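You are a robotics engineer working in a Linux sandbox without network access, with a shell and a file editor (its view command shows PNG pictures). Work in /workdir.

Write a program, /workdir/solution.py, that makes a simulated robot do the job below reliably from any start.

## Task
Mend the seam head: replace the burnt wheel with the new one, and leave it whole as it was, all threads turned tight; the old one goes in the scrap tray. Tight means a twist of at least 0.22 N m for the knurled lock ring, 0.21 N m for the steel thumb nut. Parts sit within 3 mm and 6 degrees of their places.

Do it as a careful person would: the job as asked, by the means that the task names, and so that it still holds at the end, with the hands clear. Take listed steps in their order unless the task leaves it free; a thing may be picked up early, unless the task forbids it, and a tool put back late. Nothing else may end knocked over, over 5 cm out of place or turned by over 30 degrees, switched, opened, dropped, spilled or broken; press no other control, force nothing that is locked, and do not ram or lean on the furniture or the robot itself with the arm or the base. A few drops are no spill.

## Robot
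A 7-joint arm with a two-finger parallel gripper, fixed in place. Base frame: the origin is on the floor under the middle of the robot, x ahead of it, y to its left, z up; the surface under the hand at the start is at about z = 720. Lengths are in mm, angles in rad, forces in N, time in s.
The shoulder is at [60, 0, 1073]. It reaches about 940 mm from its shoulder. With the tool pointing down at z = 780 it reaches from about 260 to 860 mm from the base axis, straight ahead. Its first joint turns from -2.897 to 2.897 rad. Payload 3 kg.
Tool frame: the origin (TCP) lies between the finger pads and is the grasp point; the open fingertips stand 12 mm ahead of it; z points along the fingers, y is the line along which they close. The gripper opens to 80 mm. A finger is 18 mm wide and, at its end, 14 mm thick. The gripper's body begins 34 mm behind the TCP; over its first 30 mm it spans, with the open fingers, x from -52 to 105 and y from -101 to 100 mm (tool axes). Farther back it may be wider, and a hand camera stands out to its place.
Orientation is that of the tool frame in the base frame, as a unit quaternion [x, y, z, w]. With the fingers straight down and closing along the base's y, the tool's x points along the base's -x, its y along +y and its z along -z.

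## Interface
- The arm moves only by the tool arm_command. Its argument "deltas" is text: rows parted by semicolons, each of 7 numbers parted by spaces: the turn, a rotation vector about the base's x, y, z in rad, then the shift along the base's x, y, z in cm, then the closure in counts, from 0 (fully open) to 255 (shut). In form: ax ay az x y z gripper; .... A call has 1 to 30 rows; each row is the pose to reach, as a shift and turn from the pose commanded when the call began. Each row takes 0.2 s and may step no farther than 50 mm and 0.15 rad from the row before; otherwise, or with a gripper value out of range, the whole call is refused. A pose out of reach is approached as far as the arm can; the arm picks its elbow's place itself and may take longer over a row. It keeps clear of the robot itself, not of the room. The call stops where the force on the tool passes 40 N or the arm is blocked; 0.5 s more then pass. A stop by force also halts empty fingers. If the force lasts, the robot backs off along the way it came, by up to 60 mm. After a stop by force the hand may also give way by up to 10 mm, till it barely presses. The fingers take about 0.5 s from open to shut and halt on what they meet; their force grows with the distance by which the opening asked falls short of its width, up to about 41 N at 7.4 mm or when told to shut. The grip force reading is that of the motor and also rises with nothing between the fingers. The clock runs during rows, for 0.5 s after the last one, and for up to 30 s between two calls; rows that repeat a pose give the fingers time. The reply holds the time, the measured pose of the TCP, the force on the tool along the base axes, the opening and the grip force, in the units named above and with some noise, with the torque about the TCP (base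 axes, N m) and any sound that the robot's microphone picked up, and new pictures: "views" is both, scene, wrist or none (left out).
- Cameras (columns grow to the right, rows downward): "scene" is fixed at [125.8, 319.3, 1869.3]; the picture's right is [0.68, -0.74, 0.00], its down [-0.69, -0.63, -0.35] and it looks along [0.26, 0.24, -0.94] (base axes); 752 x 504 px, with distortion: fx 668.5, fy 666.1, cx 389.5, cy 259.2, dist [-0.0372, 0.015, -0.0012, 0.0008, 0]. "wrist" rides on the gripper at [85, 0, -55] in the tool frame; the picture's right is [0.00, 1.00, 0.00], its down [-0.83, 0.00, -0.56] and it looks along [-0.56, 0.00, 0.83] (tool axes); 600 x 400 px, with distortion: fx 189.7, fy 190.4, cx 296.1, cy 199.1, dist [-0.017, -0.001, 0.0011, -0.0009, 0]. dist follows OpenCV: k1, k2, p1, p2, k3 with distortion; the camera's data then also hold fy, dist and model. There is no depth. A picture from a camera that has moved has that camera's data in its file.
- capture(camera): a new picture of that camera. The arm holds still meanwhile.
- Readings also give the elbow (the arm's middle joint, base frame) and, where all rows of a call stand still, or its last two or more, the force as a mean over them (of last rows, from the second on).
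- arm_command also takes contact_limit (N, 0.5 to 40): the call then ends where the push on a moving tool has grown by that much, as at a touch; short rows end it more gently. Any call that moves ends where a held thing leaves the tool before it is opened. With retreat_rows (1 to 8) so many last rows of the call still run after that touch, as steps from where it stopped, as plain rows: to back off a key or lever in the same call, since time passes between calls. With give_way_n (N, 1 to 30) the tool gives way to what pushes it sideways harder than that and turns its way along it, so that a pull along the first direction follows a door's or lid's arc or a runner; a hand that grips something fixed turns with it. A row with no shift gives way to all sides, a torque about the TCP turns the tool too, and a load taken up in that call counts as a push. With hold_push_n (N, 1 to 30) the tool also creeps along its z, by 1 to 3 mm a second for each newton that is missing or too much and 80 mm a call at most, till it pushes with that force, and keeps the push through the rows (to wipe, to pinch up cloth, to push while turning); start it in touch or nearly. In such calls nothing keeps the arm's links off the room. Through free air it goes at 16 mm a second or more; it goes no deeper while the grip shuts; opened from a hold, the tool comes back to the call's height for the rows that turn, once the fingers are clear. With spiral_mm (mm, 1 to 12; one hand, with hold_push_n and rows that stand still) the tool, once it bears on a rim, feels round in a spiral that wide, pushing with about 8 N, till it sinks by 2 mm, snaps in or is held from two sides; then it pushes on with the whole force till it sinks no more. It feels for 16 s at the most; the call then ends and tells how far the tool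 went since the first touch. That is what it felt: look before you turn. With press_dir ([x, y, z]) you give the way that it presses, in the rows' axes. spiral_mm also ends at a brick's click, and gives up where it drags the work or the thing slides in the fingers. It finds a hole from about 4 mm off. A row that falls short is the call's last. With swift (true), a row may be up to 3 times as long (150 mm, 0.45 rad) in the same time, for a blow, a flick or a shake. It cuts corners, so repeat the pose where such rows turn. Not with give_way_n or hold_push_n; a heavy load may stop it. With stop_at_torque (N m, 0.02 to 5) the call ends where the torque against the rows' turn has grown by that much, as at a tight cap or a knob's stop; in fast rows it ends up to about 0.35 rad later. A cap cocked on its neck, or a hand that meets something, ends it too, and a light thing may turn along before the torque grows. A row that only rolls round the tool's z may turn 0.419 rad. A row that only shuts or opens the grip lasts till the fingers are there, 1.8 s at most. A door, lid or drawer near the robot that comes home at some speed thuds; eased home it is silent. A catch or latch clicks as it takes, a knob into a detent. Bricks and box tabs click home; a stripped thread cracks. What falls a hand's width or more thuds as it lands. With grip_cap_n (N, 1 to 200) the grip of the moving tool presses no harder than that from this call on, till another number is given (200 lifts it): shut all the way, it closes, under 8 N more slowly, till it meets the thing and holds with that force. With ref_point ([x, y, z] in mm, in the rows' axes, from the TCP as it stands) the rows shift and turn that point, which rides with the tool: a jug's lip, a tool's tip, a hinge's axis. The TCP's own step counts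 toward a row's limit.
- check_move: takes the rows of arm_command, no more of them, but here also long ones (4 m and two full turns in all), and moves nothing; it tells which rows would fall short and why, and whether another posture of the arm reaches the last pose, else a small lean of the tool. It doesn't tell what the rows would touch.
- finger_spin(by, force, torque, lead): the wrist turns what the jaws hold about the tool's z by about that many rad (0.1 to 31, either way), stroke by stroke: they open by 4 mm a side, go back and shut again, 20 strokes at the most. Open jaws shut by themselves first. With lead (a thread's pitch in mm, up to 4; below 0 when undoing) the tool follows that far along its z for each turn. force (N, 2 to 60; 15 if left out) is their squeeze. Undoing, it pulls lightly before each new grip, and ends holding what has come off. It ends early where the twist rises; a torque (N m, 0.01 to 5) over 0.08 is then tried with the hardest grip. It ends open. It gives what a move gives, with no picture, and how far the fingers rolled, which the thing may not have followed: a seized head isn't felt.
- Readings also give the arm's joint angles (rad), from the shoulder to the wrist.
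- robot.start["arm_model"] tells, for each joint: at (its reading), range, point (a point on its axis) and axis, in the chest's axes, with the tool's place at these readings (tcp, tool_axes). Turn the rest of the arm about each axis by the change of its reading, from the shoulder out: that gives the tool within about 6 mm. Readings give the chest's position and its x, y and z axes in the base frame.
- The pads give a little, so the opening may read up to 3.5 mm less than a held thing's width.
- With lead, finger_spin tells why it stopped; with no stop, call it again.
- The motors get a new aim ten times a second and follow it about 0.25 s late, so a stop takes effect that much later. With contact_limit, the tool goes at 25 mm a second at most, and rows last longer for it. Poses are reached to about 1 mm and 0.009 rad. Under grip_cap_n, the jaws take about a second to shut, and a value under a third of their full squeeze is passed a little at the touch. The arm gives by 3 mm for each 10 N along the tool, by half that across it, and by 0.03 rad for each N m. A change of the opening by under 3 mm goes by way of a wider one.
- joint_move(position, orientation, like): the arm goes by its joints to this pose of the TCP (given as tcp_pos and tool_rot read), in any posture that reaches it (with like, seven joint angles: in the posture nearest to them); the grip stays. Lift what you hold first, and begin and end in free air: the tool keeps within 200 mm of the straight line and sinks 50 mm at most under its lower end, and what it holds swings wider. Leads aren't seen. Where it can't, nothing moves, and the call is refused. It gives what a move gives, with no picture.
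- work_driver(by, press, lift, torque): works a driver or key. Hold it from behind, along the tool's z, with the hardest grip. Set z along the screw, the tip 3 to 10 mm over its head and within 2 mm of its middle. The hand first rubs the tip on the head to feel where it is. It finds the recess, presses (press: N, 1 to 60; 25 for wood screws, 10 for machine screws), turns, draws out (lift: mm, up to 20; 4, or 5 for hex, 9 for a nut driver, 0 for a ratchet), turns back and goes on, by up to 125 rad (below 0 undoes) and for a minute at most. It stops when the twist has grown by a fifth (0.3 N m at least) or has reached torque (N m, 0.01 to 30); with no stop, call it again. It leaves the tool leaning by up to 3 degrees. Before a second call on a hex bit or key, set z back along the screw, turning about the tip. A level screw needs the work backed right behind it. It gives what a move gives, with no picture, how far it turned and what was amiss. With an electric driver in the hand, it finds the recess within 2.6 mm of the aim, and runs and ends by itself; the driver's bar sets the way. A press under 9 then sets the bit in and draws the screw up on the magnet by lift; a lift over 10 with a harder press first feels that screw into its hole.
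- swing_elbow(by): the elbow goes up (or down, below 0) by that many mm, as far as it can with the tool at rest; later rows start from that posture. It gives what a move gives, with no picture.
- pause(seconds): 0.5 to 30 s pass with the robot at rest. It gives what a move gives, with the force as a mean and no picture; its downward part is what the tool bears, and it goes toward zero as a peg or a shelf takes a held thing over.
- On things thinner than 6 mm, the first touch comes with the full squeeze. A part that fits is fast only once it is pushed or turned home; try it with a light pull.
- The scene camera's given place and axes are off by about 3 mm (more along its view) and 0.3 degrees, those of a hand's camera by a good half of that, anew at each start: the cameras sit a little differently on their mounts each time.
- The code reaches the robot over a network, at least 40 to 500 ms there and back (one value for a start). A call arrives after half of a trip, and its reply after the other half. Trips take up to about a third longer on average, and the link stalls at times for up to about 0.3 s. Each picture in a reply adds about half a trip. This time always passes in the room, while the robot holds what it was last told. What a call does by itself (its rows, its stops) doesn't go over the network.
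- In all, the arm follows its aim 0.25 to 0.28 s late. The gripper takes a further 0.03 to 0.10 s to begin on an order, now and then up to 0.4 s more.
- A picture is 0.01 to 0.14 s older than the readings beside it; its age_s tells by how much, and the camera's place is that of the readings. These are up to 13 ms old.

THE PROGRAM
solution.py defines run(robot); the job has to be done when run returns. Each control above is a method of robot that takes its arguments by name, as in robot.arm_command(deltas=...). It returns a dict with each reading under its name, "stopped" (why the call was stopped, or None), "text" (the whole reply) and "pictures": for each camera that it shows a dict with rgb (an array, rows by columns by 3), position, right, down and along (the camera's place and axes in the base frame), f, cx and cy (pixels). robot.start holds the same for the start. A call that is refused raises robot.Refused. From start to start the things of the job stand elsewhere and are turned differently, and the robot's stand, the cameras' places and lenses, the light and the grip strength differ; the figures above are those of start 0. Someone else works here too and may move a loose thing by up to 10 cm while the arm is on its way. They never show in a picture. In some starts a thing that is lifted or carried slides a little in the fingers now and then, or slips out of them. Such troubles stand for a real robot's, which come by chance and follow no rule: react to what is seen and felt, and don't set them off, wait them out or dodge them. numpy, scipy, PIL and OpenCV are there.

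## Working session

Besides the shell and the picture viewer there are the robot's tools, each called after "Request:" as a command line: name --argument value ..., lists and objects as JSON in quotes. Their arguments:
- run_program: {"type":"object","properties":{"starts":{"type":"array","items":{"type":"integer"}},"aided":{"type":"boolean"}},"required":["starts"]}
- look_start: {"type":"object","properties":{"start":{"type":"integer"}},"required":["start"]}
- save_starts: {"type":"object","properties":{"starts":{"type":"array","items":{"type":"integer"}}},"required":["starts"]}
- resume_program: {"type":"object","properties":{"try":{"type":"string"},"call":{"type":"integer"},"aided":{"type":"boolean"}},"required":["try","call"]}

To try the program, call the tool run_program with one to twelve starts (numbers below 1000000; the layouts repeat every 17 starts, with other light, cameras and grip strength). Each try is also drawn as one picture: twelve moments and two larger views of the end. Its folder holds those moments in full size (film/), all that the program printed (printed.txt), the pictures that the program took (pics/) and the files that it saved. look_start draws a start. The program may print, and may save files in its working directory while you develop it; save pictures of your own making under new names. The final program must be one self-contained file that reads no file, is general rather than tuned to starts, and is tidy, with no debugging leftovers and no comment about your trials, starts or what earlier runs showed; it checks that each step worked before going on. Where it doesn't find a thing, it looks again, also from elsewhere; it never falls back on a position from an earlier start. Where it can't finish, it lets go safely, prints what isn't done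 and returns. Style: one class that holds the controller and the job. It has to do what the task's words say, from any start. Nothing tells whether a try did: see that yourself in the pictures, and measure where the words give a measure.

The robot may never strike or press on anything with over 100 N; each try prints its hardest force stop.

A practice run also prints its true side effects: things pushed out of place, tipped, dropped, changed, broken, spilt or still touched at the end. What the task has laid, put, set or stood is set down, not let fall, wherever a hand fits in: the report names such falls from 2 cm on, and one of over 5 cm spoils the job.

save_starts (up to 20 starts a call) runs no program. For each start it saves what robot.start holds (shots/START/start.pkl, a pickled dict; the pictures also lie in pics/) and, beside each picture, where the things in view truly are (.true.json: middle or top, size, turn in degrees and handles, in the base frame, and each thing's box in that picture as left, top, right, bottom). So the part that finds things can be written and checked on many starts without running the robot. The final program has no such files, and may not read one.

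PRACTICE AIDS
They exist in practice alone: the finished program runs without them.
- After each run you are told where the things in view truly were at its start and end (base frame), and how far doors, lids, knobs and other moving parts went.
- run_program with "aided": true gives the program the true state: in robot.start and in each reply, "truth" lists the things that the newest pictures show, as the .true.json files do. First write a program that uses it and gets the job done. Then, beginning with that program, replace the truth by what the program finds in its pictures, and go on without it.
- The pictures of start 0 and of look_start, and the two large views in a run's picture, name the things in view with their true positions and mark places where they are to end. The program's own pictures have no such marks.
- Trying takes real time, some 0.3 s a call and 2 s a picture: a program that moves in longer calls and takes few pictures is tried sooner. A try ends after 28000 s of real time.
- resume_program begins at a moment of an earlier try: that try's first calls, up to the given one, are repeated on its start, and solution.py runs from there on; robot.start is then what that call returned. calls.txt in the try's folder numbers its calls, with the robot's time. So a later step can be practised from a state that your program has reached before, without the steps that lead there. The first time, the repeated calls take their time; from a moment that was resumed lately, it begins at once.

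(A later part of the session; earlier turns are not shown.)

```bash
cd /workdir && sed -n 450,900p core.py
```

```text
            yield self.look('scene')

    def look_past_load(self):
        picture = self.look()
        if self.held:
            self.blot(picture, placed(self.held.outline[:, 0] * [1.1, 1.1, 1], self.held_pose()))
        return picture

    def search(self, thing):
        """Looks for a thing that isn't where it was."""
        near = self.head if thing.pose is None else np.array([*thing.pose[:2], self.head[2], thing.pose[3]])
        if not any(self.locate(picture, thing, near, 450) for picture in self.lookouts(near)):
            raise RuntimeError(f'the {thing.name} is nowhere to be seen')

    def see_grip(self, part):
        """Measures how the held part sits in the fingers."""
        picture = self.look()
        expected = self.held_pose()
        closing = self.tool_rot.apply([0, 1, 0])

        def model(values):
            upright = placed(part.outline, np.array([0, 0, 0, values[3]]))
            return upright @ Rotation.from_rotvec(values[4] * closing).as_matrix().T + values[:3], None

        guess = np.append(expected, 0)
        values, share = self.fit_edges([picture], model, guess, np.array([1, 1, 0.3, 0.03, 0.003]), (5, 3, 1.5))
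        self.note_grip(values[:4], values[4])
        return values - guess, share

    # ---- the work place ----

    def find_bridge(self):
        """A first pose of the head, from the yellow of its bridge."""
        def sight(picture, near, reach):
            pose, score = self.spot(picture, self.bridge, near + [0, 0, self.bridge.seat, 0], reach)
            facing = self.bearing(pose)
            if score > 0.4:
                self.head = np.array([*pose[:2], near[2], facing + fold(pose[3] - facing, np.pi)])
            return score > 0.4

        facing = self.bearing(self.tool)
        ahead = self.head = np.append(placed([550, 0, 0], np.array([*self.shoulder, 720, facing])), facing)
        if not sight(self.prepare(self.robot.start['pictures']['scene'], 'scene'), ahead, 650):
            if not any(sight(picture, ahead, 650) for picture in self.lookouts(ahead)):
                raise RuntimeError('the seam head is nowhere to be seen')
        for picture in self.lookouts(self.head):
            if picture['wrist'] and sight(picture, self.head, 150):
                return picture
        raise RuntimeError('the seam head is nowhere to be seen')

    def measure_head(self):
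        """Fits the head's pose and the hand camera's mount to pictures from all sides."""
        outline = np.concatenate(
            [rectangle(15, 100, 159), rectangle(55, 110, 13), circle(6.7, 159)]
            + [circle(radius, 177, side) for radius in (14.9, 4.4) for side in (-POST, POST)]
            + [circle(4.7, 17.6, y, x) for x in (-43, 43) for y in (-98, 98)])
        pictures = [self.find_bridge()]
        over = np.append(self.head, 0) + (CLEAR + 10) * RISE
        self.travel(over)
        for turn in (-75, 0, 90, 180):
            stance = over + turn * DEG * TURN
            self.roll(stance, OPEN, then=[(stance, OPEN)] * 2)
            pictures.append(self.look())
        stance = np.array([*placed([-40, 0, CLEAR], self.head), stance[3], 25 * DEG])
        self.follow(self.path(self.aim, stance, OPEN) + [(stance, OPEN)] * 2)
        pictures.append(self.look())
        values, share = self.fit_edges(
            pictures, lambda v: (placed(outline, v), v[4:]), np.append(self.head, self.mount),
            np.array([15, 15, 15, 0.1, 2, 2, 3, 0.004, 0.004, 0.003]), (10, 8, 5, 3, 2, 1.5))
        if share < 0.5:
            raise RuntimeError('the seam head does not look as it should')
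        self.head, self.mount = values[:4], values[4:]
        return pictures

    def survey(self):
        self.jaws(OPEN)
        pictures = self.measure_head() + [self.look('scene')]
        for part in (*self.stack, self.burnt):
            part.pose, part.on_pin = self.seat(part), True
        for thing in (self.wheel, self.tray):
            if not any(self.locate(picture, thing, self.head, 450) for picture in pictures):
                self.search(thing)
        self.map_room(pictures + [self.prepare(self.robot.start['pictures']['scene'], 'scene')])

    def map_room(self, pictures):
        """Maps how far each place is from ground that is neither bare table nor a known thing."""
        bare, usual = False, None
        for picture in pictures:
            points, view, seen = self.plan_view(picture, self.head, MAP_REACH, CELL)
            logs = np.log(cv2.GaussianBlur(view.astype(np.float32), (0, 0), 0.7) + 4)
            tint = logs - logs.mean(2, keepdims=True)
            near = (seen > 0) & (norm(points - self.head[:3], axis=2) < 320)
            if usual is None:
                front = norm(points[..., :2] - self.shoulder, axis=2) < norm(self.head[:2] - self.shoulder)
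                usual = np.median(tint[near & front], 0)
            alike = near & (tint @ usual > 0.6 * usual @ usual)
            if alike.any():
                bare = bare | (seen > 0) & (norm(tint - np.median(tint[alike], 0), axis=2) < 0.35 * norm(usual))
        unknown = ~ndimage.binary_opening(bare) & (self.known_distance(points) > 12)
        unknown = ndimage.binary_opening(unknown, iterations=2)
        self.room = CELL * (ndimage.distance_transform_edt(~unknown) - ndimage.distance_transform_edt(unknown))

    def seat(self, part):
        return np.append(placed([0, part.side, part.seat], self.head), self.head[3])

    def known_distance(self, points, but=None):
        posts = [np.append(placed([0, side, 0], self.head), 0) for side in (-POST, POST)]
        blocks = [(self.head, (55, 110), 0, 18), (self.head, (0, 0), 38, 60), (self.head, (0, 0), 13, 162)]
        blocks += [(post, (0, 0), 9, 172) for post in posts]
        blocks += [(thing.pose, thing.half, thing.radius, thing.height) for thing in self.things
                   if thing.pose is not None and thing is not but]
        return np.min([block_distance(points, *block) for block in blocks], 0)

    def clearance(self, points, but):
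        """Distance of points from all but one thing. What is unknown is taken to rise steeply."""
        cells = np.moveaxis(points[..., :2] - self.head[:2] + MAP_REACH, -1, 0) / CELL
        unknown = ndimage.map_coordinates(self.room, cells, order=1, mode='nearest')
        return np.minimum(self.known_distance(points, but), unknown + 0.4 * (points[..., 2] - self.head[2]))

    def hand_clearance(self, part, stance, shifts=np.zeros(3)):
        points = attitude(stance).apply(hand_points(part.gap)) + stance[:3]
        distances = self.clearance(points + shifts[..., None, :], part)
        return distances.min(-1)

    # ---- taking and putting ----

    def grasp_stance(self, part, yaw, lean):
        """A leaning finger meets the part with its lower corner, which lies a little ahead of the TCP."""
        place = placed([2 * lean / LEAN, 0, part.hold], np.append(part.pose[:3], yaw))
        return np.array([*place[:2], max(place[2], part.lowest) if part.on_pin else place[2], yaw, lean])

    def choose_grasp(self, part, to_fit):
        """The grasp in reach with the most room; to fit the part, only one that serves for that."""
        middle = self.bearing(part.pose) + 45 * DEG
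        options = []
        for lean in [part.lean] if to_fit or not part.radius else [0, LEAN / 2, LEAN]:
            for turn in np.arange(0, 2 * np.pi - 0.01, 15 * DEG if part.radius and not to_fit else part.step):
                yaw = middle + fold(part.pose[3] + part.roll + turn - middle)
                stance = self.grasp_stance(part, yaw, lean)
                room = self.hand_clearance(part, stance)
                if abs(yaw - middle) < 145 * DEG and room > (8 if to_fit else -10):
                    options.append((min(room, 20) - 2 * abs(yaw - self.parking_yaw()) - 8 * lean, stance))
        options.sort(key=lambda option: -option[0])
        return next((stance for _, stance in options[:12] if self.route(stance)), None)

    def parking_yaw(self):
        return self.head[3] + 90 * DEG

    def note_grip(self, pose, tilt=0.0):
        self.grip = SimpleNamespace(offset=self.tool_rot.inv().apply(pose[:3] - self.tool[:3]),
                                    turn=self.tool[3] - pose[3], lean=self.tool[4] - tilt)

    def held_pose(self):
        return np.append(self.tool[:3] + self.tool_rot.apply(self.grip.offset), self.tool[3] - self.grip.turn)

    def note_slip(self, part):
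        pose, seat = self.held_pose(), self.seat(part)
        part.on_pin = norm(pose[:2] - seat[:2]) < 4 and pose[2] < self.head[2] + part.pin
        part.pose = seat + [0, 0, part.thread, 0] if part.on_pin else np.array([*pose[:2], self.head[2], pose[3]])

    def carrying_stance(self, place, yaw):
        """The stance near a yaw that stands the held part on a place, square to that yaw."""
        stance = np.array([*place[:3], yaw + fold(self.grip.turn - self.held.roll, self.held.step), self.grip.lean])
        stance[:3] -= attitude(stance).apply(self.grip.offset)
        return stance

    def grips(self, part):
        return part.width[0] < self.now['gripper_width'] < part.width[1]

    def close_on(self, part, stance):
        """Comes down round a part and shuts the fingers on it."""
        self.jaws(part.gap)
        if not self.lower(stance):
            if self.tool[2] > stance[2] + 4:
                raise InterruptedError(f'the hand met something on its way down to the {part.name}')
            self.move(self.aim + 0.5 * RISE)
        if part.kind == 'ring' and part.on_pin and not self.lower(stance - 4 * RISE, stride=1):
            part.lowest = self.tool[2] + 0.4
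            self.move(self.aim + 0.4 * RISE)
        self.jaws(0)
        if not self.grips(part):
            raise InterruptedError(f'the fingers did not close on the {part.name}')

    def lift(self, part):
        self.note_grip(part.pose)
        self.grip.offset[1] = 0
        self.held = part
        if part.on_pin:
            self.move(self.aim + (self.head[2] + part.pin + 5 - part.pose[2]) * RISE, stride=8)
        part.on_pin = False
        self.rise()

    def take_off(self, part):
        """Takes a part off its pin."""
        if not part.lean:
            part.lowest = max(part.lowest, self.head[2] + part.pin - PALM)
        stance = self.grasp_stance(part, self.stroke(part)[0] if part.thread else self.head[3] + part.roll, part.lean)
        self.jaws(part.gap)
        self.travel(stance, above=self.head[2] + max(part.pin, part.seat + part.height) + 28 - stance[2])
        self.close_on(part, stance)
        if part.thread:
            self.unscrew(part)
        self.lift(part)

    def pick_up(self, part, to_fit):
        """Takes a part from the table, after a last look at it from just above."""
        for _ in range(TRIES):
            stance = self.choose_grasp(part, to_fit)
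            if stance is None and to_fit:
                self.carry(part, self.park)
                continue
            if stance is None:
                raise RuntimeError(f'there is no way to grasp the {part.name}')
            self.jaws(OPEN)
            self.travel(stance, above=50)
            before = part.pose
            if not self.locate(self.look(), part, before, 130):
                self.search(part)
                continue
            turn = fold(part.pose[3] - before[3], part.step)
            if norm((part.pose - before)[:2]) < 6 and abs(turn) < 10 * DEG:
                stance = self.grasp_stance(part, stance[3] + turn, stance[4])
                self.close_on(part, stance)
                self.lift(part)
                return
        raise RuntimeError(f'the {part.name} could not be picked up')

    def let_go(self, part):
        part.pose, self.held = self.held_pose(), None
        self.jaws(part.gap)
        self.rise()

    def set_down(self, part, stance, level):
        """Lowers the held part until it rests at a level, and lets go."""
        if self.lower(stance + 5 * RISE, stride=5) and self.lower(stance - 10 * RISE, stride=2):
            raise InterruptedError(f'nothing bore the {part.name}')
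        if self.tool[2] > stance[2] + 7:
            raise InterruptedError(f'something lies under the {part.name}')
        self.let_go(part)
        part.pose[2] = level

    def park(self, part):
        """Stands the held part on a free spot from which it can be taken to be fitted."""
        spots = placed(lattice(np.arange(-340, -80, 20), np.arange(-340, 341, 20), [0]).reshape(-1, 3), self.head)
        spots = spots[norm(spots[:, :2] - self.shoulder, axis=1) > 350]
        putting = self.carrying_stance(np.zeros(3), self.parking_yaw())
        taking = np.array([0, 0, part.hold, self.parking_yaw(), part.lean])
        footprint = placed(part.outline[:, 0] * [1, 1, 0], np.array([0, 0, 0, putting[3] - self.grip.turn]))
        room = np.min([self.clearance(footprint + spots[:, None], part).min(1) - 15,
                       self.hand_clearance(part, putting, spots), self.hand_clearance(part, taking, spots)], 0)
        merit = np.minimum(room, 28) - 0.03 * norm(spots - self.head[:3], axis=1)
        for best in np.argsort(-merit)[:12]:
            stance = putting + np.append(spots[best], [0, 0])
            if room[best] > 0 and self.route(stance):
                self.travel(stance, above=35)
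                self.set_down(part, stance, self.head[2])
                return
        raise RuntimeError(f'there is no room to put the {part.name} down')

    def scrap(self, part):
        """Lays the held part in the middle of the tray."""
        for _ in range(TRIES):
            before = self.tray.pose
            floor = before[:3] + [0, 0, TRAY_FLOOR]
            stances = [self.carrying_stance(floor, self.bearing(floor)) + turn * TURN
                       for turn in np.arange(-45, 136, 15) * DEG]
            stance = max(stances, key=lambda s: min(self.hand_clearance(part, s + 25 * RISE), 40)
                         - abs(s[3] - self.aim[3]))
            self.travel(stance, above=CLEAR - 30)
            if not self.locate(self.look_past_load(), self.tray, before, 150):
                self.search(self.tray)
            elif norm((self.tray.pose - before)[:2]) < 8:
                stance[:2] += (self.tray.pose - before)[:2]
                self.move(stance + 35 * RISE)
                self.set_down(part, stance, floor[2])
                return
        raise RuntimeError('the scrap tray could not be reached')

    # ---- fitting ----

    def fit(self, part):
        """Puts the held part over its pin and down on its seat, and turns a thread tight."""
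        seat = self.seat(part)
        rest = seat + [0, 0, part.thread, 0]
        depth = part.pin - part.seat - part.thread
        self.travel(self.carrying_stance(rest, seat[3] + part.roll), above=depth + 20)
        self.see_grip(part)
        goal = self.carrying_stance(rest, seat[3] + part.roll)
        self.move(goal + (depth + 8) * RISE, stride=4)
        for _ in range(4):
            self.lower(goal - 4 * RISE, stride=3)
            height = self.tool[2]
            if height < goal[2] + 2.5:
                break
            self.send([(self.aim, 0)], hold_push_n=8, spiral_mm=3, press_dir=[0, 0, -1])
            if self.tool[2] > height - 1.5:
                raise InterruptedError(f'the {part.name} did not go over its pin')
            goal[:2] = self.tool[:2]
        if abs(self.tool[2] - goal[2]) > 3.5:
            raise InterruptedError(f'the {part.name} did not come to its seat')
        part.pose, part.on_pin, self.held = rest, True, None
        if part.thread:
            self.screw(part)
        self.jaws(part.gap)
        self.rise()

    def stroke(self, part):
        """The yaws between which a knurled part is turned, both square to its flats."""
        if part.kind == 'ring':
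            return self.head[3] + np.array([22.5, 157.5]) * DEG
        facing = self.bearing(part.pose)
        return facing + fold(self.head[3] - facing, part.step) + np.array([-67.5, 157.5]) * DEG

    def regrip(self, part, yaw):
        stance = self.grasp_stance(part, yaw, 0)
        self.roll(stance, part.gap, then=[(stance, part.gap), (stance, 0)])
        if not self.grips(part):
            raise InterruptedError(f'the fingers lost the {part.name}')

    def wind(self, part, yaw, press=0.0, **options):
        """Turns the gripped part to a yaw of the tool, following its thread."""
        seat, start, height = self.seat(part)[2], self.tool[3], part.pose[2]

        def advance(to):
            part.pose[2] = np.clip(height + part.pitch * (to - start) / (2 * np.pi), seat, seat + part.thread)

        advance(yaw)
        whole = self.roll(self.grasp_stance(part, yaw, 0) - press * RISE, 0, **options)
        advance(self.tool[3])
        return whole

    def comes_off(self, part):
        """Tries the gripped part with a light pull."""
        start, height = self.aim, self.tool[2]
        self.send([(start + 4 * RISE, 0)] * 2)
        if self.grips(part) and self.tool[2] > height + 2.7 and self.now['contact_force'][2] > -4:
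            return True
        self.jaws(part.gap)
        self.move(start)
        return False

    def unscrew(self, part):
        first, last = self.stroke(part)
        free = self.seat(part)[2] + part.thread
        for _ in range(int((part.thread / part.pitch + 5) * 2 * np.pi / (last - first))):
            self.wind(part, last)
            if part.pose[2] > free - 0.01:
                height = self.tool[2]
                if self.comes_off(part):
                    part.pose[2] += self.tool[2] - height
                    return
            self.regrip(part, first)
        raise RuntimeError(f'the {part.name} does not come off')

    def screw(self, part):
        """Runs the part down its thread, then tightens it in small steps by the twist that is felt."""
        first, last = self.stroke(part)
        needed = part.thread / part.pitch * 2 * np.pi
        turned = twist = firm = 0.0
        careful = snug_steps = 0
        self.regrip(part, last)
        while turned < needed + 6 * np.pi and firm < TIGHT and snug_steps < 20:
            if self.aim[3] < first + 0.02:
                self.regrip(part, last)
            start = self.aim[3]
            if careful or twist > 0.12:
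                self.wind(part, max(start - 0.04, first))
                careful = max(careful - 1, 0)
            elif not self.wind(part, first, press=0.8 if turned < 2 * np.pi else 0.0, stop_at_torque=0.15,
                               swing=0.4 if turned + start - first < needed - np.pi else 0.2):
                careful = 3
            turned += max(start - self.aim[3], 0.01)
            before, twist = twist, self.now['torque'][2]
            firm = max(firm, min(before, twist), twist - 0.12)
            snug_steps += firm > SNUG
        if firm < SNUG:
            raise InterruptedError(f'the {part.name} did not turn tight')
        if turned < needed - 3 * np.pi:
            raise InterruptedError(f'the {part.name} jammed before it was down')

    # ---- the job ----

    def carry(self, part, deliver):
        """Takes a part from where it is and delivers it, beginning anew after a mishap."""
        for _ in range(TRIES):
            try:
                if part.on_pin:
                    self.take_off(part)
                elif not self.held:
                    self.pick_up(part, deliver == self.fit)
                deliver(part)
                return
            except InterruptedError as mishap:
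                print(f'Trying again: {mishap}.')
                if not self.held:
                    self.jaws(part.gap)
        raise RuntimeError(f'the {part.name} could not be put in its place')

    def mend(self):
        self.survey()
        for part in (*self.stack[::-1], self.burnt):
            self.carry(part, self.park)
        self.carry(self.burnt, self.scrap)
        for part in (self.wheel, *self.stack):
            self.carry(part, self.fit)
        self.move(self.aim + 60 * RISE)

    def run(self):
        try:
            self.mend()
            print('The seam head is mended.')
        except (RuntimeError, InterruptedError, self.robot.Refused) as trouble:
            print(f'Not done: {trouble}.')


def run(robot):
    SeamHeadRepair(robot).run()
```

```bash
cd /workdir && cat devwrap.py; cat dev/ed.py; cat lg; ls; ls runs; nproc
```

```text
# ======== development logging ========
import pickle, traceback, time
np.set_printoptions(suppress=True, precision=2, linewidth=200)
class Dev(SeamHeadRepair):
    def __init__(s, robot):
        s.f = open('log.txt', 'w', buffering=1); s.n = 0; s.calls = 0; s.truth = None
        for nm in ('arm_command', 'capture', 'check_move', 'joint_move', 'pause', 'swing_elbow'):
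            def wrap(fn):
                def g(**k):
                    r = fn(**k); s.calls += 1; return r
                return g
            setattr(s, '_' + nm, wrap(getattr(robot, nm)))
        super().__init__(SimpleNamespace(start=robot.start, Refused=robot.Refused, **{nm: getattr(s, '_' + nm) for nm in ('arm_command', 'capture', 'check_move', 'joint_move', 'pause', 'swing_elbow')}))
    def L(s, *a): print(*a, file=s.f)
    def who(s): return '/'.join(f.name for f in traceback.extract_stack()[:-2] if hasattr(SeamHeadRepair, f.name) and f.name not in ('run', 'mend', 'carry', 'move', 'send', 'follow', 'roll'))[-26:]
    def send(s, rows, **o):
        try: return super().send(rows, **o)
        except s.robot.Refused as e: s.L('REFUSED', e); raise
        finally:
            n = s.now; e = s.tool - rows[-1][0]
            std = ('clock','tcp_pos','tool_rot','contact_force','torque','gripper_width','finger_force','joint angles','elbow','chest position','chest axes',"joints allow a turn about the tool's z of",'mean force')
            ex = [l[:(42 if 'as was asked' in l or 'amount asked' in l else 260)] for l in n['text'].split('\n') if l.split(':')[0] not in std and 'stops so far' not in l]
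            s.L(s.calls, n['clock'], s.who(), np.round(s.tool * [1, 1, 1, 1 / DEG, 1 / DEG], 1), 'e', np.round(e * [1, 1, 1, 1 / DEG, 1 / DEG], 1), 'F', n['contact_force'], 'Tz', n['torque'][2], 'w', n['gripper_width'], n['finger_force'], *ex, *(['q', n['joint angles']] if 'travel' in s.who() else []))
    def in_reach(s, *a):
        r = super().in_reach(*a)
        if not r: s.L('   not in reach', a[-1])
        return r
    def look(s, camera='wrist'):
        r = s.robot.capture(camera=camera); s.n += 1; s.truth = r.get('truth')
        pickle.dump(dict(pic=r['pictures'][camera], tcp=s.now['tcp_pos'], rot=s.now['tool_rot'], w=s.now['gripper_width'], cam=camera, truth=s.truth, state=s.state()), open(f'p{s.n:02d}.pkl', 'wb'))
        cv2.imwrite(f'p{s.n:02d}.png', r['pictures'][camera]['rgb'][:, :, ::-1])
        s.L('   PIC', s.n, camera, s.who())
        return s.prepare(r['pictures'][camera], camera)
    def true(s, th, p):
        T = [x for x in s.truth or [] if 'centre' in x and x['name'].split()[-2:] == th.name.split()[-2:]]
        if not T: return ''
        T = min(T, key=lambda x: norm(x['centre'][:2] - p[:2]))
        return f"err {p[:3] + [0, 0, th.height / 2] - T['centre']} yaw {fold(p[3] / DEG - T['yaw'], 90):.1f} tilt {T['tilt']}"
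    def locate(s, pic, th, *a, **k):
        r = super().locate(pic, th, *a, **k)
        s.L('   LOCATE', th.name, r, th.pose, s.true(th, th.pose) if r else '')
        return r
    def spot(s, *a, **k):
        r = super().spot(*a, **k); s.L('   spot', r[0], round(float(r[1]), 2)); return r
    def see_grip(s, part):
        r = super().see_grip(part); s.L('   GRIP', part.name, r, s.grip, s.true(part, s.held_pose())); return r
    def survey(s):
        super().survey(); s.L('HEAD', s.head, s.head[3] / DEG, s.mount[:3], s.mount[3:] / DEG, s.true(s.bridge, s.bridge.pose))
    def state(s):
        return {k: v for k, v in s.__dict__.items() if k not in ('f', 'robot', 'now', 'n', 'truth') and k[0] != '_'}
    def carry(s, part, deliver):
        s.L('=====', part.name, deliver.__name__, 'call', s.calls, 't', s.now['clock'], time.strftime('%X'))
        pickle.dump(s.state(), open(f'state{s.calls}.pkl', 'wb'))
        super().carry(part, deliver)

def run(robot):

    d = Dev(robot)
    import builtins; real = builtins.print
    def both(*a, **k):
        real(*a, **k)
        if 'file' not in k: real('!!!', *a, file=d.f)
    globals()['print'] = both
    d.run()
s=open('/workdir/core.py').read()
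def rep(a,b):
    global s
    assert s.count(a)==1,(s.count(a),a)
    s=s.replace(a,b)
def cut(a,b,new):
    global s
    assert s.count(a)==1,(s.count(a),a)
    i=s.index(a); k=s.index(b,i); s=s[:i]+new+s[k:]
def save(): open('/workdir/core.py','w').write(s)
#!/bin/bash
# usage: lg run from to  (call numbers)
awk -v a=$2 -v b=$3 '/^[0-9]/{n=$1} n>=a && n<=b' runs/$1/log.txt | sed 's/  */ /g; s/np.float64//g; s/\[ /[/g; s/, /,/g; s/stopped in row/ST/; s/: the force on the tool.*//' | cut -c1-${4:-200}
base.py
core.py
dev
devwrap.py
exp1.py
exp2.py
lg
meas.py
mont.py
pics
runs
s1.py
s2.py
s3.py
shots
solution.py
start0
002_start7
003_start7
004_start7
005_start7
006_start7
007_start7
008_start7
009_start7
010_start7
011_start7
012_start7
013_start7
014_start7
015_start0
015_start1
015_start10
015_start15
015_start2
015_start3
015_start5
015_start6
016_start3
017_start2
018_start2
018_start6
019_start2
2
```

View /workdir/start0/pics/000_scene.png

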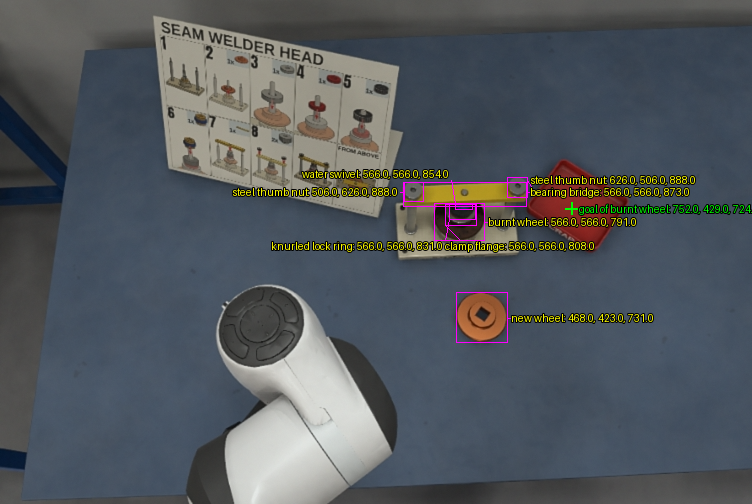

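```bash
cd /workdir && ls runs/019_start2 | head -80; grep -E "=====|!!!|HEAD|LOCATE|GRIP|REFUSED|not in reach" runs/019_start2/log.txt | cut -c1-260
```

```text
calls.txt
film
film.png
log.txt
p01.pkl
p01.png
p02.pkl
p02.png
p03.pkl
p03.png
p04.pkl
p04.png
p05.pkl
p05.png
p06.pkl
p06.png
p07.pkl
p07.png
p08.pkl
p08.png
p09.pkl
p09.png
p10.pkl
p10.png
p11.pkl
p11.png
p12.pkl
p12.png
p13.pkl
p13.png
p14.pkl
p14.png
p15.pkl
p15.png
p16.pkl
p16.png
p17.pkl
p17.png
p18.pkl
p18.png
p19.pkl
p19.png
p20.pkl
p20.png
p21.pkl
p21.png
p22.pkl
p22.png
p23.pkl
p23.png
p24.pkl
p24.png
p25.pkl
p25.png
p26.pkl
p26.png
p27.pkl
p27.png
pics
printed.txt
solution.py
state101.pkl
state119.pkl
state136.pkl
state16.pkl
state193.pkl
state211.pkl
state228.pkl
state245.pkl
state266.pkl
state296.pkl
state319.pkl
state338.pkl
state536.pkl
state555.pkl
state574.pkl
state60.pkl
state619.pkl
   LOCATE new wheel True [667.23 196.87 720.51   1.25] err [ 0.23 -1.13  0.51] yaw -0.6 tilt 0
   LOCATE scrap tray True [ 555.34 -235.18  720.51    1.05] err [0.34 1.82 1.01] yaw -0.8 tilt 0
HEAD [650.65  -0.31 720.51   0.  ] 0.007566102179693455 [ 3.12 -1.23  1.58] [-0.12  0.09  0.09] err [ 0.65 -0.31  0.51] yaw 0.0 tilt 0
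===== right thumb nut park call 16 t 22.1 17:14:12
===== left thumb nut park call 60 t 146.1 17:16:04
===== bearing bridge park call 101 t 257.8 17:18:12
===== water swivel park call 119 t 288.4 17:18:42
===== knurled lock ring park call 136 t 315.8 17:19:04
===== fibre washer park call 193 t 460.0 17:21:04
===== clamp flange park call 211 t 497.7 17:21:26
===== burnt wheel park call 228 t 531.5 17:21:49
===== burnt wheel scrap call 245 t 566.6 17:22:18
   LOCATE burnt wheel True [ 390.81 -200.02  720.51   -1.55] err [ 0.81 -0.02  0.51] yaw 1.0 tilt 0
   LOCATE scrap tray True [ 555.16 -237.29  720.51    1.06] err [ 0.16 -0.29  1.01] yaw -0.2 tilt 0
===== new wheel fit call 266 t 599.9 17:22:43
   LOCATE new wheel True [668.04 198.01 720.5    1.29] err [1.04 0.01 0.5 ] yaw 1.7 tilt 0
   GRIP new wheel (array([-0.33, -1.42, -0.25, -0.01,  0.  ]), np.float64(0.926605504587156)) namespace(offset=array([-16.76,   1.41,  19.23]), turn=np.float64(1.5905333515056985), lean=np.float64(0.7858030389536637)) err [ 0.84 -0.65  0.76] yaw 0.6 tilt 0
===== clamp flange fit call 296 t 651.7 17:23:19
   LOCATE clamp flange True [452.15 260.03 720.5   -1.57] err [1.15 0.03 0.5 ] yaw -4.8 tilt 0
   GRIP clamp flange (array([ 0.22, -0.68, -0.45, -0.  ,  0.  ]), np.float64(0.9868421052631579)) namespace(offset=array([-9.1 ,  0.68, 14.72]), turn=np.float64(3.14933178882422), lean=np.float64(0.7858252083204318)) err [ 1.29 -0.77  0.36] yaw -5.1 tilt 0
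===== fibre washer fit call 319 t 695.1 17:23:56
   LOCATE fibre washer True [551.23 239.75 720.51  -1.57] err [ 0.23 -0.25  1.01] yaw -0.0 tilt 0
   GRIP fibre washer (array([-0.22,  0.75, -0.11, -0.  ,  0.  ]), np.float64(0.9571428571428572)) namespace(offset=array([-9.2 , -0.75, 13.85]), turn=np.float64(3.142574211393764), lean=np.float64(0.7774995400879688)) err [ 0.46 -0.1   0.28] yaw 0.1 tilt 0
===== knurled lock ring fit call 338 t 731.4 17:24:22
   LOCATE knurled lock ring True [450.95 161.1  720.51  -1.18] err [0.95 0.1  1.01] yaw 44.6 tilt 0
   GRIP knurled lock ring (array([ 0.31,  0.81, -0.03, -0.  ,  0.  ]), np.float64(0.835820895522388)) namespace(offset=array([-0.12, -0.6 , 20.23]), turn=np.float64(2.7488778561341576), lean=np.float64(-0.010826713640059441)) err [ 0.34  0.93 -0.03] yaw 44.9 t
!!! Trying again: the fingers lost the knurled lock ring.
!!! Trying again: the fingers did not close on the knurled lock ring.
   GRIP knurled lock ring (array([ 0.27,  1.18,  0.04, -0.  ,  0.  ]), np.float64(0.8636363636363636)) namespace(offset=array([-0.07, -0.71, 19.16]), turn=np.float64(2.7474292259075415), lean=np.float64(-0.00037368320159943916)) err [0.38 1.15 0.04] yaw 0.4 ti
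!!! Trying again: the fingers lost the knurled lock ring.
!!! Trying again: the fingers lost the knurled lock ring.
   GRIP knurled lock ring (array([ 0.07,  0.78,  0.  , -0.  ,  0.  ]), np.float64(0.8769230769230769)) namespace(offset=array([-0.06, -0.37, 18.59]), turn=np.float64(2.7532505264464158), lean=np.float64(0.0010946989696537033)) err [ 0.25  0.68 -0.09] yaw -0.7 
===== water swivel fit call 536 t 1200.9 17:33:06
   LOCATE water swivel True [551.89 159.59 720.51   0.  ] err [ 0.89 -0.41  0.51] yaw 5.0 tilt 0
   GRIP water swivel (array([ 0.91, -0.14, -0.2 , -0.  ,  0.  ]), np.float64(0.8947368421052632)) namespace(offset=array([-0.15, -0.9 , 15.99]), turn=np.float64(1.5795671517407583), lean=np.float64(0.002035251301050537)) err [1.   0.42 0.71] yaw 4.5 tilt 0
===== bearing bridge fit call 555 t 1232.1 17:33:42
   LOCATE bearing bridge True [411.89  -0.01 720.51  -0.  ] err [ 0.89 -0.01  0.51] yaw -0.1 tilt 0
   GRIP bearing bridge (array([ 0.71,  0.36,  0.11,  0.  , -0.  ]), np.float64(0.9578947368421052)) namespace(offset=array([ 0.83, -0.71, 15.07]), turn=np.float64(1.5717976721478488), lean=np.float64(-0.003340576672466494)) err [0.28 0.13 0.12] yaw -0.4 tilt 0
===== left thumb nut fit call 574 t 1262.3 17:34:18
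   LOCATE left thumb nut True [490.72  79.23 720.51  -1.18] err [0.72 0.23 0.51] yaw 44.4 tilt 0
   GRIP left thumb nut (array([ 0.54,  0.  ,  0.02, -0.  , -0.  ]), np.float64(0.9)) namespace(offset=array([-0.65, -0.5 , 17.48]), turn=np.float64(2.752989068517422), lean=np.float64(-0.00605642864902572)) err [0.98 0.41 0.52] yaw 44.2 tilt 0
===== right thumb nut fit call 619 t 1380.6 17:36:44
   LOCATE right thumb nut True [491.76 -80.79 720.51  -1.18] err [0.76 0.21 0.51] yaw 43.7 tilt 0
   GRIP right thumb nut (array([ 0.44, -0.2 ,  0.16,  0.  , -0.  ]), np.float64(0.9)) namespace(offset=array([ 0.09, -0.48, 17.63]), turn=np.float64(2.7482641006012196), lean=np.float64(0.001240180934799258)) err [ 0.01 -0.36  0.17] yaw -44.5 tilt 1
!!! The seam head is mended.
```

```bash
cd /workdir && ./lg 019_start2 136 193 190
```

```text
136 315.8 park/set_down/let_go/rise [550. 160.1 938.4 90.1 0. ] e [-0.9 1.7 -2.1 0. 0. ] F [-0.4,0.2,-0.7] Tz 0.04 w 48.2 0.0
===== knurled lock ring park call 136 t 315.8 17:19:04
137 316.9 take_off/jaws [550. 159.7 938.7 90.1 0. ] e [-0.9 1.3 -1.8 0. 0. ] F [-1.0,-0.4,0.2] Tz 0.0 w 54.4 0.0
139 320.1 take_off/travel [650.3 -1.1 939.3 22.7 0.1] e [-0.4 -0.8 -1.2 0.2 0.1] F [0.5,-0.3,-0.5] Tz 0.01 w 54.4 0.1 q [-0.731,0.393,0.766,2.035,-0.356,0.852,-0.159]
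140 321.2 take_off/travel [649.5 -0.6 909. 23. 0.1] e [-1.2 -0.3 -1.5 0.4 0.1] F [-0.4,0.1,-0.1] Tz 0.02 w 54.4 0.1 q [-0.696,0.443,0.724,2.051,-0.408,0.794,-0.127]
141 325.3 take_off/close_on/lower [651.3 0.6 848.5 23. 0.1] e [0.6 0.9 -0. 0.4 0.1] F [1.0,-0.4,0.8] Tz 0.0 w 54.4 0.1
142 326.9 take_off/close_on/lower [651.3 0.2 847.7 23. 0.1] e [0.6 0.5 3.2 0.4 0.1] F [0.2,-0.2,0.9] Tz -0.01 w 54.4 0.1 ST 4
143 328.2 take_off/close_on/lower [651.4 0.2 847.7 22.4 0.1] e [0.7 0.5 3.2 -0.1 0.1] F [-1.0,0.7,1.2] Tz -0.02 w 54.4 0.0 ST 2
144 329.3 take_off/close_on [651.5 0.3 849. 22.4 -0.2] e [0.1 0.1 0.9 0. -0.3] F [0.2,0.5,-0.1] Tz 0.0 w 54.4 0.1
145 331.1 take_off/close_on/jaws [651.2 0.5 848.8 22.4 -0.2] e [-0.2 0.3 0.7 0. -0.3] F [0.5,2.7,-0.7] Tz -0.01 w 40.1 33.9
146 333.4 take_off/unscrew/wind [649.6 -0. 849.4 157.5 -0.4] e [-1.1 0.3 1.3 0. -0.4] F [-3.4,3.0,1.0] Tz -0.02 w 40.4 33.7
147 337.8 take_off/unscrew/regrip [649.2 -0.5 849.6 22.4 -0.2] e [-1.5 -0.2 1.5 -0.1 -0.2] F [-0.5,0.6,0.3] Tz 0.01 w 39.9 33.8
148 340.1 take_off/unscrew/wind [650.4 -0.2 849.8 157.9 0.1] e [-0.3 0.1 1.7 0.3 0.1] F [2.3,0.6,1.1] Tz -0.02 w 39.9 34.6
149 344.1 take_off/unscrew/regrip [650.1 0.3 849.3 22.4 -0.2] e [-0.6 0.6 1.2 -0.1 -0.2] F [-0.5,0.0,-0.2] Tz -0.02 w 40.2 34.2
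150 346.3 take_off/unscrew/wind [649.6 -0.1 850.1 157.7 0.2] e [-1.1 0.2 2. 0.2 0.2] F [-0.4,2.6,4.3] Tz 0.01 w 40.2 34.5
151 350.7 take_off/unscrew/regrip [649.9 -0.2 848.4 22.4 -0.2] e [-0.8 0.1 0.3 -0.1 -0.2] F [-3.3,0.6,1.0] Tz 0.01 w 40.2 34.0
152 352.9 take_off/unscrew/wind [650.1 -0.1 849.1 157.7 -0. ] e [-0.6 0.2 1. 0.2 -0. ] F [3.5,1.7,0.4] Tz -0.04 w 40.2 34.5
153 356.9 take_off/unscrew/regrip [649.3 -0.4 848.8 22.4 -0.3] e [-1.4 -0.1 0.7 -0.1 -0.3] F [-0.1,0.0,0.6] Tz 0.03 w 40.2 34.1
154 359.2 take_off/unscrew/wind [650.7 -0.4 849.2 158. -0.1] e [0. -0.1 1.1 0.5 -0.1] F [4.4,0.7,0.4] Tz 0.02 w 40.2 33.9
155 363.2 take_off/unscrew/regrip [649.6 -0.2 849. 22.4 -0. ] e [-1.1 0.1 0.9 -0.1 -0. ] F [-0.7,2.3,-0.5] Tz 0.01 w 40.3 34.2
156 365.6 take_off/unscrew/wind [650.5 -0.3 849.8 157.7 -0.1] e [-0.2 0. 1.7 0.2 -0.1] F [-0.6,-1.0,1.5] Tz -0.02 w 40.2 34.0
157 369.0 take_off/unscrew/regrip [649.8 -0.1 848.8 22.4 -0.1] e [-0.9 0.2 0.7 -0.1 -0.1] F [0.2,3.0,-0.5] Tz 0.0 w 40.3 33.8
158 371.3 take_off/unscrew/wind [650. -0.2 849.4 157.4 0. ] e [-0.7 0.1 1.3 -0.1 0. ] F [1.5,1.4,0.1] Tz 0.01 w 40.3 34.3
159 375.3 take_off/unscrew/regrip [649.9 0.1 849. 22.3 -0.2] e [-0.8 0.4 0.9 -0.2 -0.2] F [0.3,2.8,0.4] Tz 0.01 w 40.3 33.9
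160 377.6 take_off/unscrew/wind [649.8 -0. 849.5 157.9 -0.1] e [-0.9 0.3 1.4 0.3 -0.1] F [-3.9,0.8,2.5] Tz 0.02 w 40.3 34.0
161 382.1 take_off/unscrew/regrip [650.2 0.2 849.3 22.6 -0.2] e [-0.5 0.5 1.2 0.1 -0.2] F [-0.2,2.0,0.5] Tz -0.02 w 40.2 34.0
162 384.3 take_off/unscrew/wind [649.5 0.1 849.9 157.9 0. ] e [-1.2 0.4 1.8 0.3 0. ] F [-0.3,3.5,2.7] Tz 0.04 w 40.3 34.2
163 388.7 take_off/unscrew/regrip [650. 0.1 850.2 22.4 -0.4] e [-0.7 0.4 2.1 -0.1 -0.4] F [-0.2,2.8,0.4] Tz -0.03 w 40.3 33.7
164 391.1 take_off/unscrew/wind [650. 0.1 850.8 157.5 -0.2] e [-0.7 0.4 2.7 0. -0.2] F [-5.4,1.9,6.6] Tz 0.05 w 40.3 33.7
165 395.5 take_off/unscrew/regrip [649.5 -0.3 849.5 22.6 -0.1] e [-1.2 0. 1.4 0.1 -0.1] F [1.0,-0.6,-0.4] Tz 0.03 w 40.4 33.7
166 397.8 take_off/unscrew/wind [650.6 -0.3 849.8 157.7 0. ] e [-0.1 0. 1.1 0.2 0. ] F [-1.3,2.3,3.0] Tz 0.0 w 40.4 33.6
167 401.8 take_off/unscrew/regrip [649. -0.3 850.1 22.4 -0.2] e [-1.7 0. 1.4 -0.1 -0.2] F [-0.6,2.0,2.7] Tz 0.01 w 40.4 33.8
168 404.1 take_off/unscrew/wind [650.6 -0.4 850.7 157.4 -0. ] e [-0.1 -0.1 1.4 -0.1 -0. ] F [3.9,0.6,-0.3] Tz 0.02 w 40.4 33.6
169 408.1 take_off/unscrew/regrip [650.6 0.1 850.5 22.5 -0.2] e [-0.1 0.4 1.2 -0. -0.2] F [0.4,0.7,-0.3] Tz 0.01 w 40.4 33.7
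170 410.3 take_off/unscrew/wind [649.5 0.2 851.2 157.9 -0.1] e [-1.2 0.5 1.4 0.3 -0.1] F [-6.6,0.9,2.7] Tz 0.05 w 40.4 34.0
171 414.8 take_off/unscrew/regrip [648.7 -0.5 850.9 22.6 -0.2] e [-2. -0.2 1.1 0.1 -0.2] F [-0.6,0.8,-0.7] Tz 0.02 w 40.4 34.4
172 417.1 take_off/unscrew/wind [651.3 -0.6 851.5 157.7 -0. ] e [0.6 -0.3 1.1 0.2 -0. ] F [2.3,-2.2,-0.4] Tz 0.05 w 40.4 33.7
173 421.4 take_off/unscrew/regrip [649.9 -0.1 850.3 22.3 -0.2] e [-0.8 0.2 -0.1 -0.2 -0.2] F [-0.9,2.9,-0.1] Tz 0.01 w 40.4 34.5
174 423.7 take_off/unscrew/wind [650.2 -0.3 850.9 157.7 -0.1] e [-0.5 0. -0.1 0.2 -0.1] F [0.6,1.3,-0.5] Tz 0.03 w 40.4 34.1
175 427.8 take_off/unscrew/regrip [650.3 0.1 852. 22.4 -0.3] e [-0.4 0.4 1. -0.1 -0.3] F [0.4,-0.5,-0.1] Tz -0.03 w 40.4 34.0
176 430.0 take_off/unscrew/wind [649.6 -0.3 852.7 157.7 -0.2] e [-1.1 0. 1.2 0.2 -0.2] F [-1.8,3.1,2.1] Tz -0.02 w 40.4 34.6
177 431.3 take_off/unscrew/comes_off [649.5 -0.4 855.1 157.6 -0.2] e [-1.2 -0.1 -0.4 0.1 -0.2] F [-0.2,-0.4,-1.0] Tz -0.02 w 40.4 33.9
178 432.6 off/unscrew/comes_off/jaws [649.6 -0.4 855.2 157.6 -0. ] e [-1.1 -0.1 -0.3 0.1 -0. ] F [-0.4,-0.4,0.2] Tz 0.04 w 54.4 0.1
179 433.7 take_off/unscrew/comes_off [649.8 -0.6 852.3 157.5 -0. ] e [-0.9 -0.3 0.8 0. -0. ] F [-0.1,0.2,-0.1] Tz 0.02 w 54.4 0.1
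180 437.0 take_off/unscrew/regrip [650.2 -0.3 853.1 22.5 -0.2] e [-0.5 0. 1.6 -0. -0.2] F [-0.7,2.0,3.4] Tz 0.0 w 40.6 33.9
181 439.2 take_off/unscrew/wind [649.9 -0.5 853.1 157.7 -0.1] e [-0.8 -0.2 1.6 0.2 -0.1] F [0.4,3.8,0.8] Tz -0.02 w 40.6 33.6
182 440.5 take_off/unscrew/comes_off [649.5 -0.4 856.1 157.4 -0.1] e [-1.2 -0.1 0.6 -0.1 -0.1] F [-0.1,1.1,-2.8] Tz 0.01 w 40.6 34.2
183 442.8 take_off/lift [648.9 -1.1 909. 157.3 -0.2] e [-1.8 -0.8 1.5 -0.2 -0.2] F [0.9,0.0,-1.7] Tz 0.02 w 40.6 34.0
184 444.1 take_off/lift/rise [648.6 -1.6 941. 157.3 -0.2] e [-2.1 -1.3 0.5 -0.2 -0.2] F [-0.7,-0.5,-1.4] Tz 0.0 w 40.6 34.2
187 448.0 park/travel [447.1 159.9 939.3 89.8 -0. ] e [-3.5 -0.8 -1.2 -0.1 -0. ] F [0.5,0.1,-1.0] Tz -0.02 w 40.6 34.0 q [-1.716,0.332,2.065,2.632,-0.459,0.716,-0.841]
188 450.0 park/travel [448.1 164.3 780.4 89.8 -0.2] e [-2.5 3.6 4.3 -0.1 -0.1] F [0.0,0.3,0.1] Tz 0.04 w 40.6 33.6 q [-1.922,-0.44,2.491,2.56,0.895,0.337,-1.817]
189 452.1 park/set_down/lower [450.1 160.6 747.3 89.8 -0.2] e [-0.5 -0.1 1.2 -0.1 -0.1] F [1.2,-0.2,-1.2] Tz -0.04 w 40.6 34.2
190 454.2 park/set_down/lower [450.1 161.4 740.5 89.8 -0.2] e [-0.5 0.7 9.4 -0.1 -0.1] F [-0.4,-0.5,1.5] Tz 0.0 w 40.6 33.9 ST 6
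191 455.6 park/set_down/lower [450. 161.5 740.5 90. -0.2] e [-0.6 0.8 9.4 0.1 -0. ] F [-0.6,0.7,1.3] Tz 0.02 w 40.6 34.0 ST 3
192 457.2 park/set_down/let_go/jaws [450.4 160.1 740.4 89.8 -0.2] e [0.4 -1.4 -0.1 -0.2 0. ] F [-0.4,0.5,-0.4] Tz -0.01 w 54.4 0.2
193 460.0 park/set_down/let_go/rise [449.6 159.3 941.2 89.8 -0.2] e [-0.4 -2.2 0.7 -0.2 0. ] F [0.1,-0.1,-0.1] Tz -0.02 w 54.4 0.1
===== fibre washer park call 193 t 460.0 17:21:04
```

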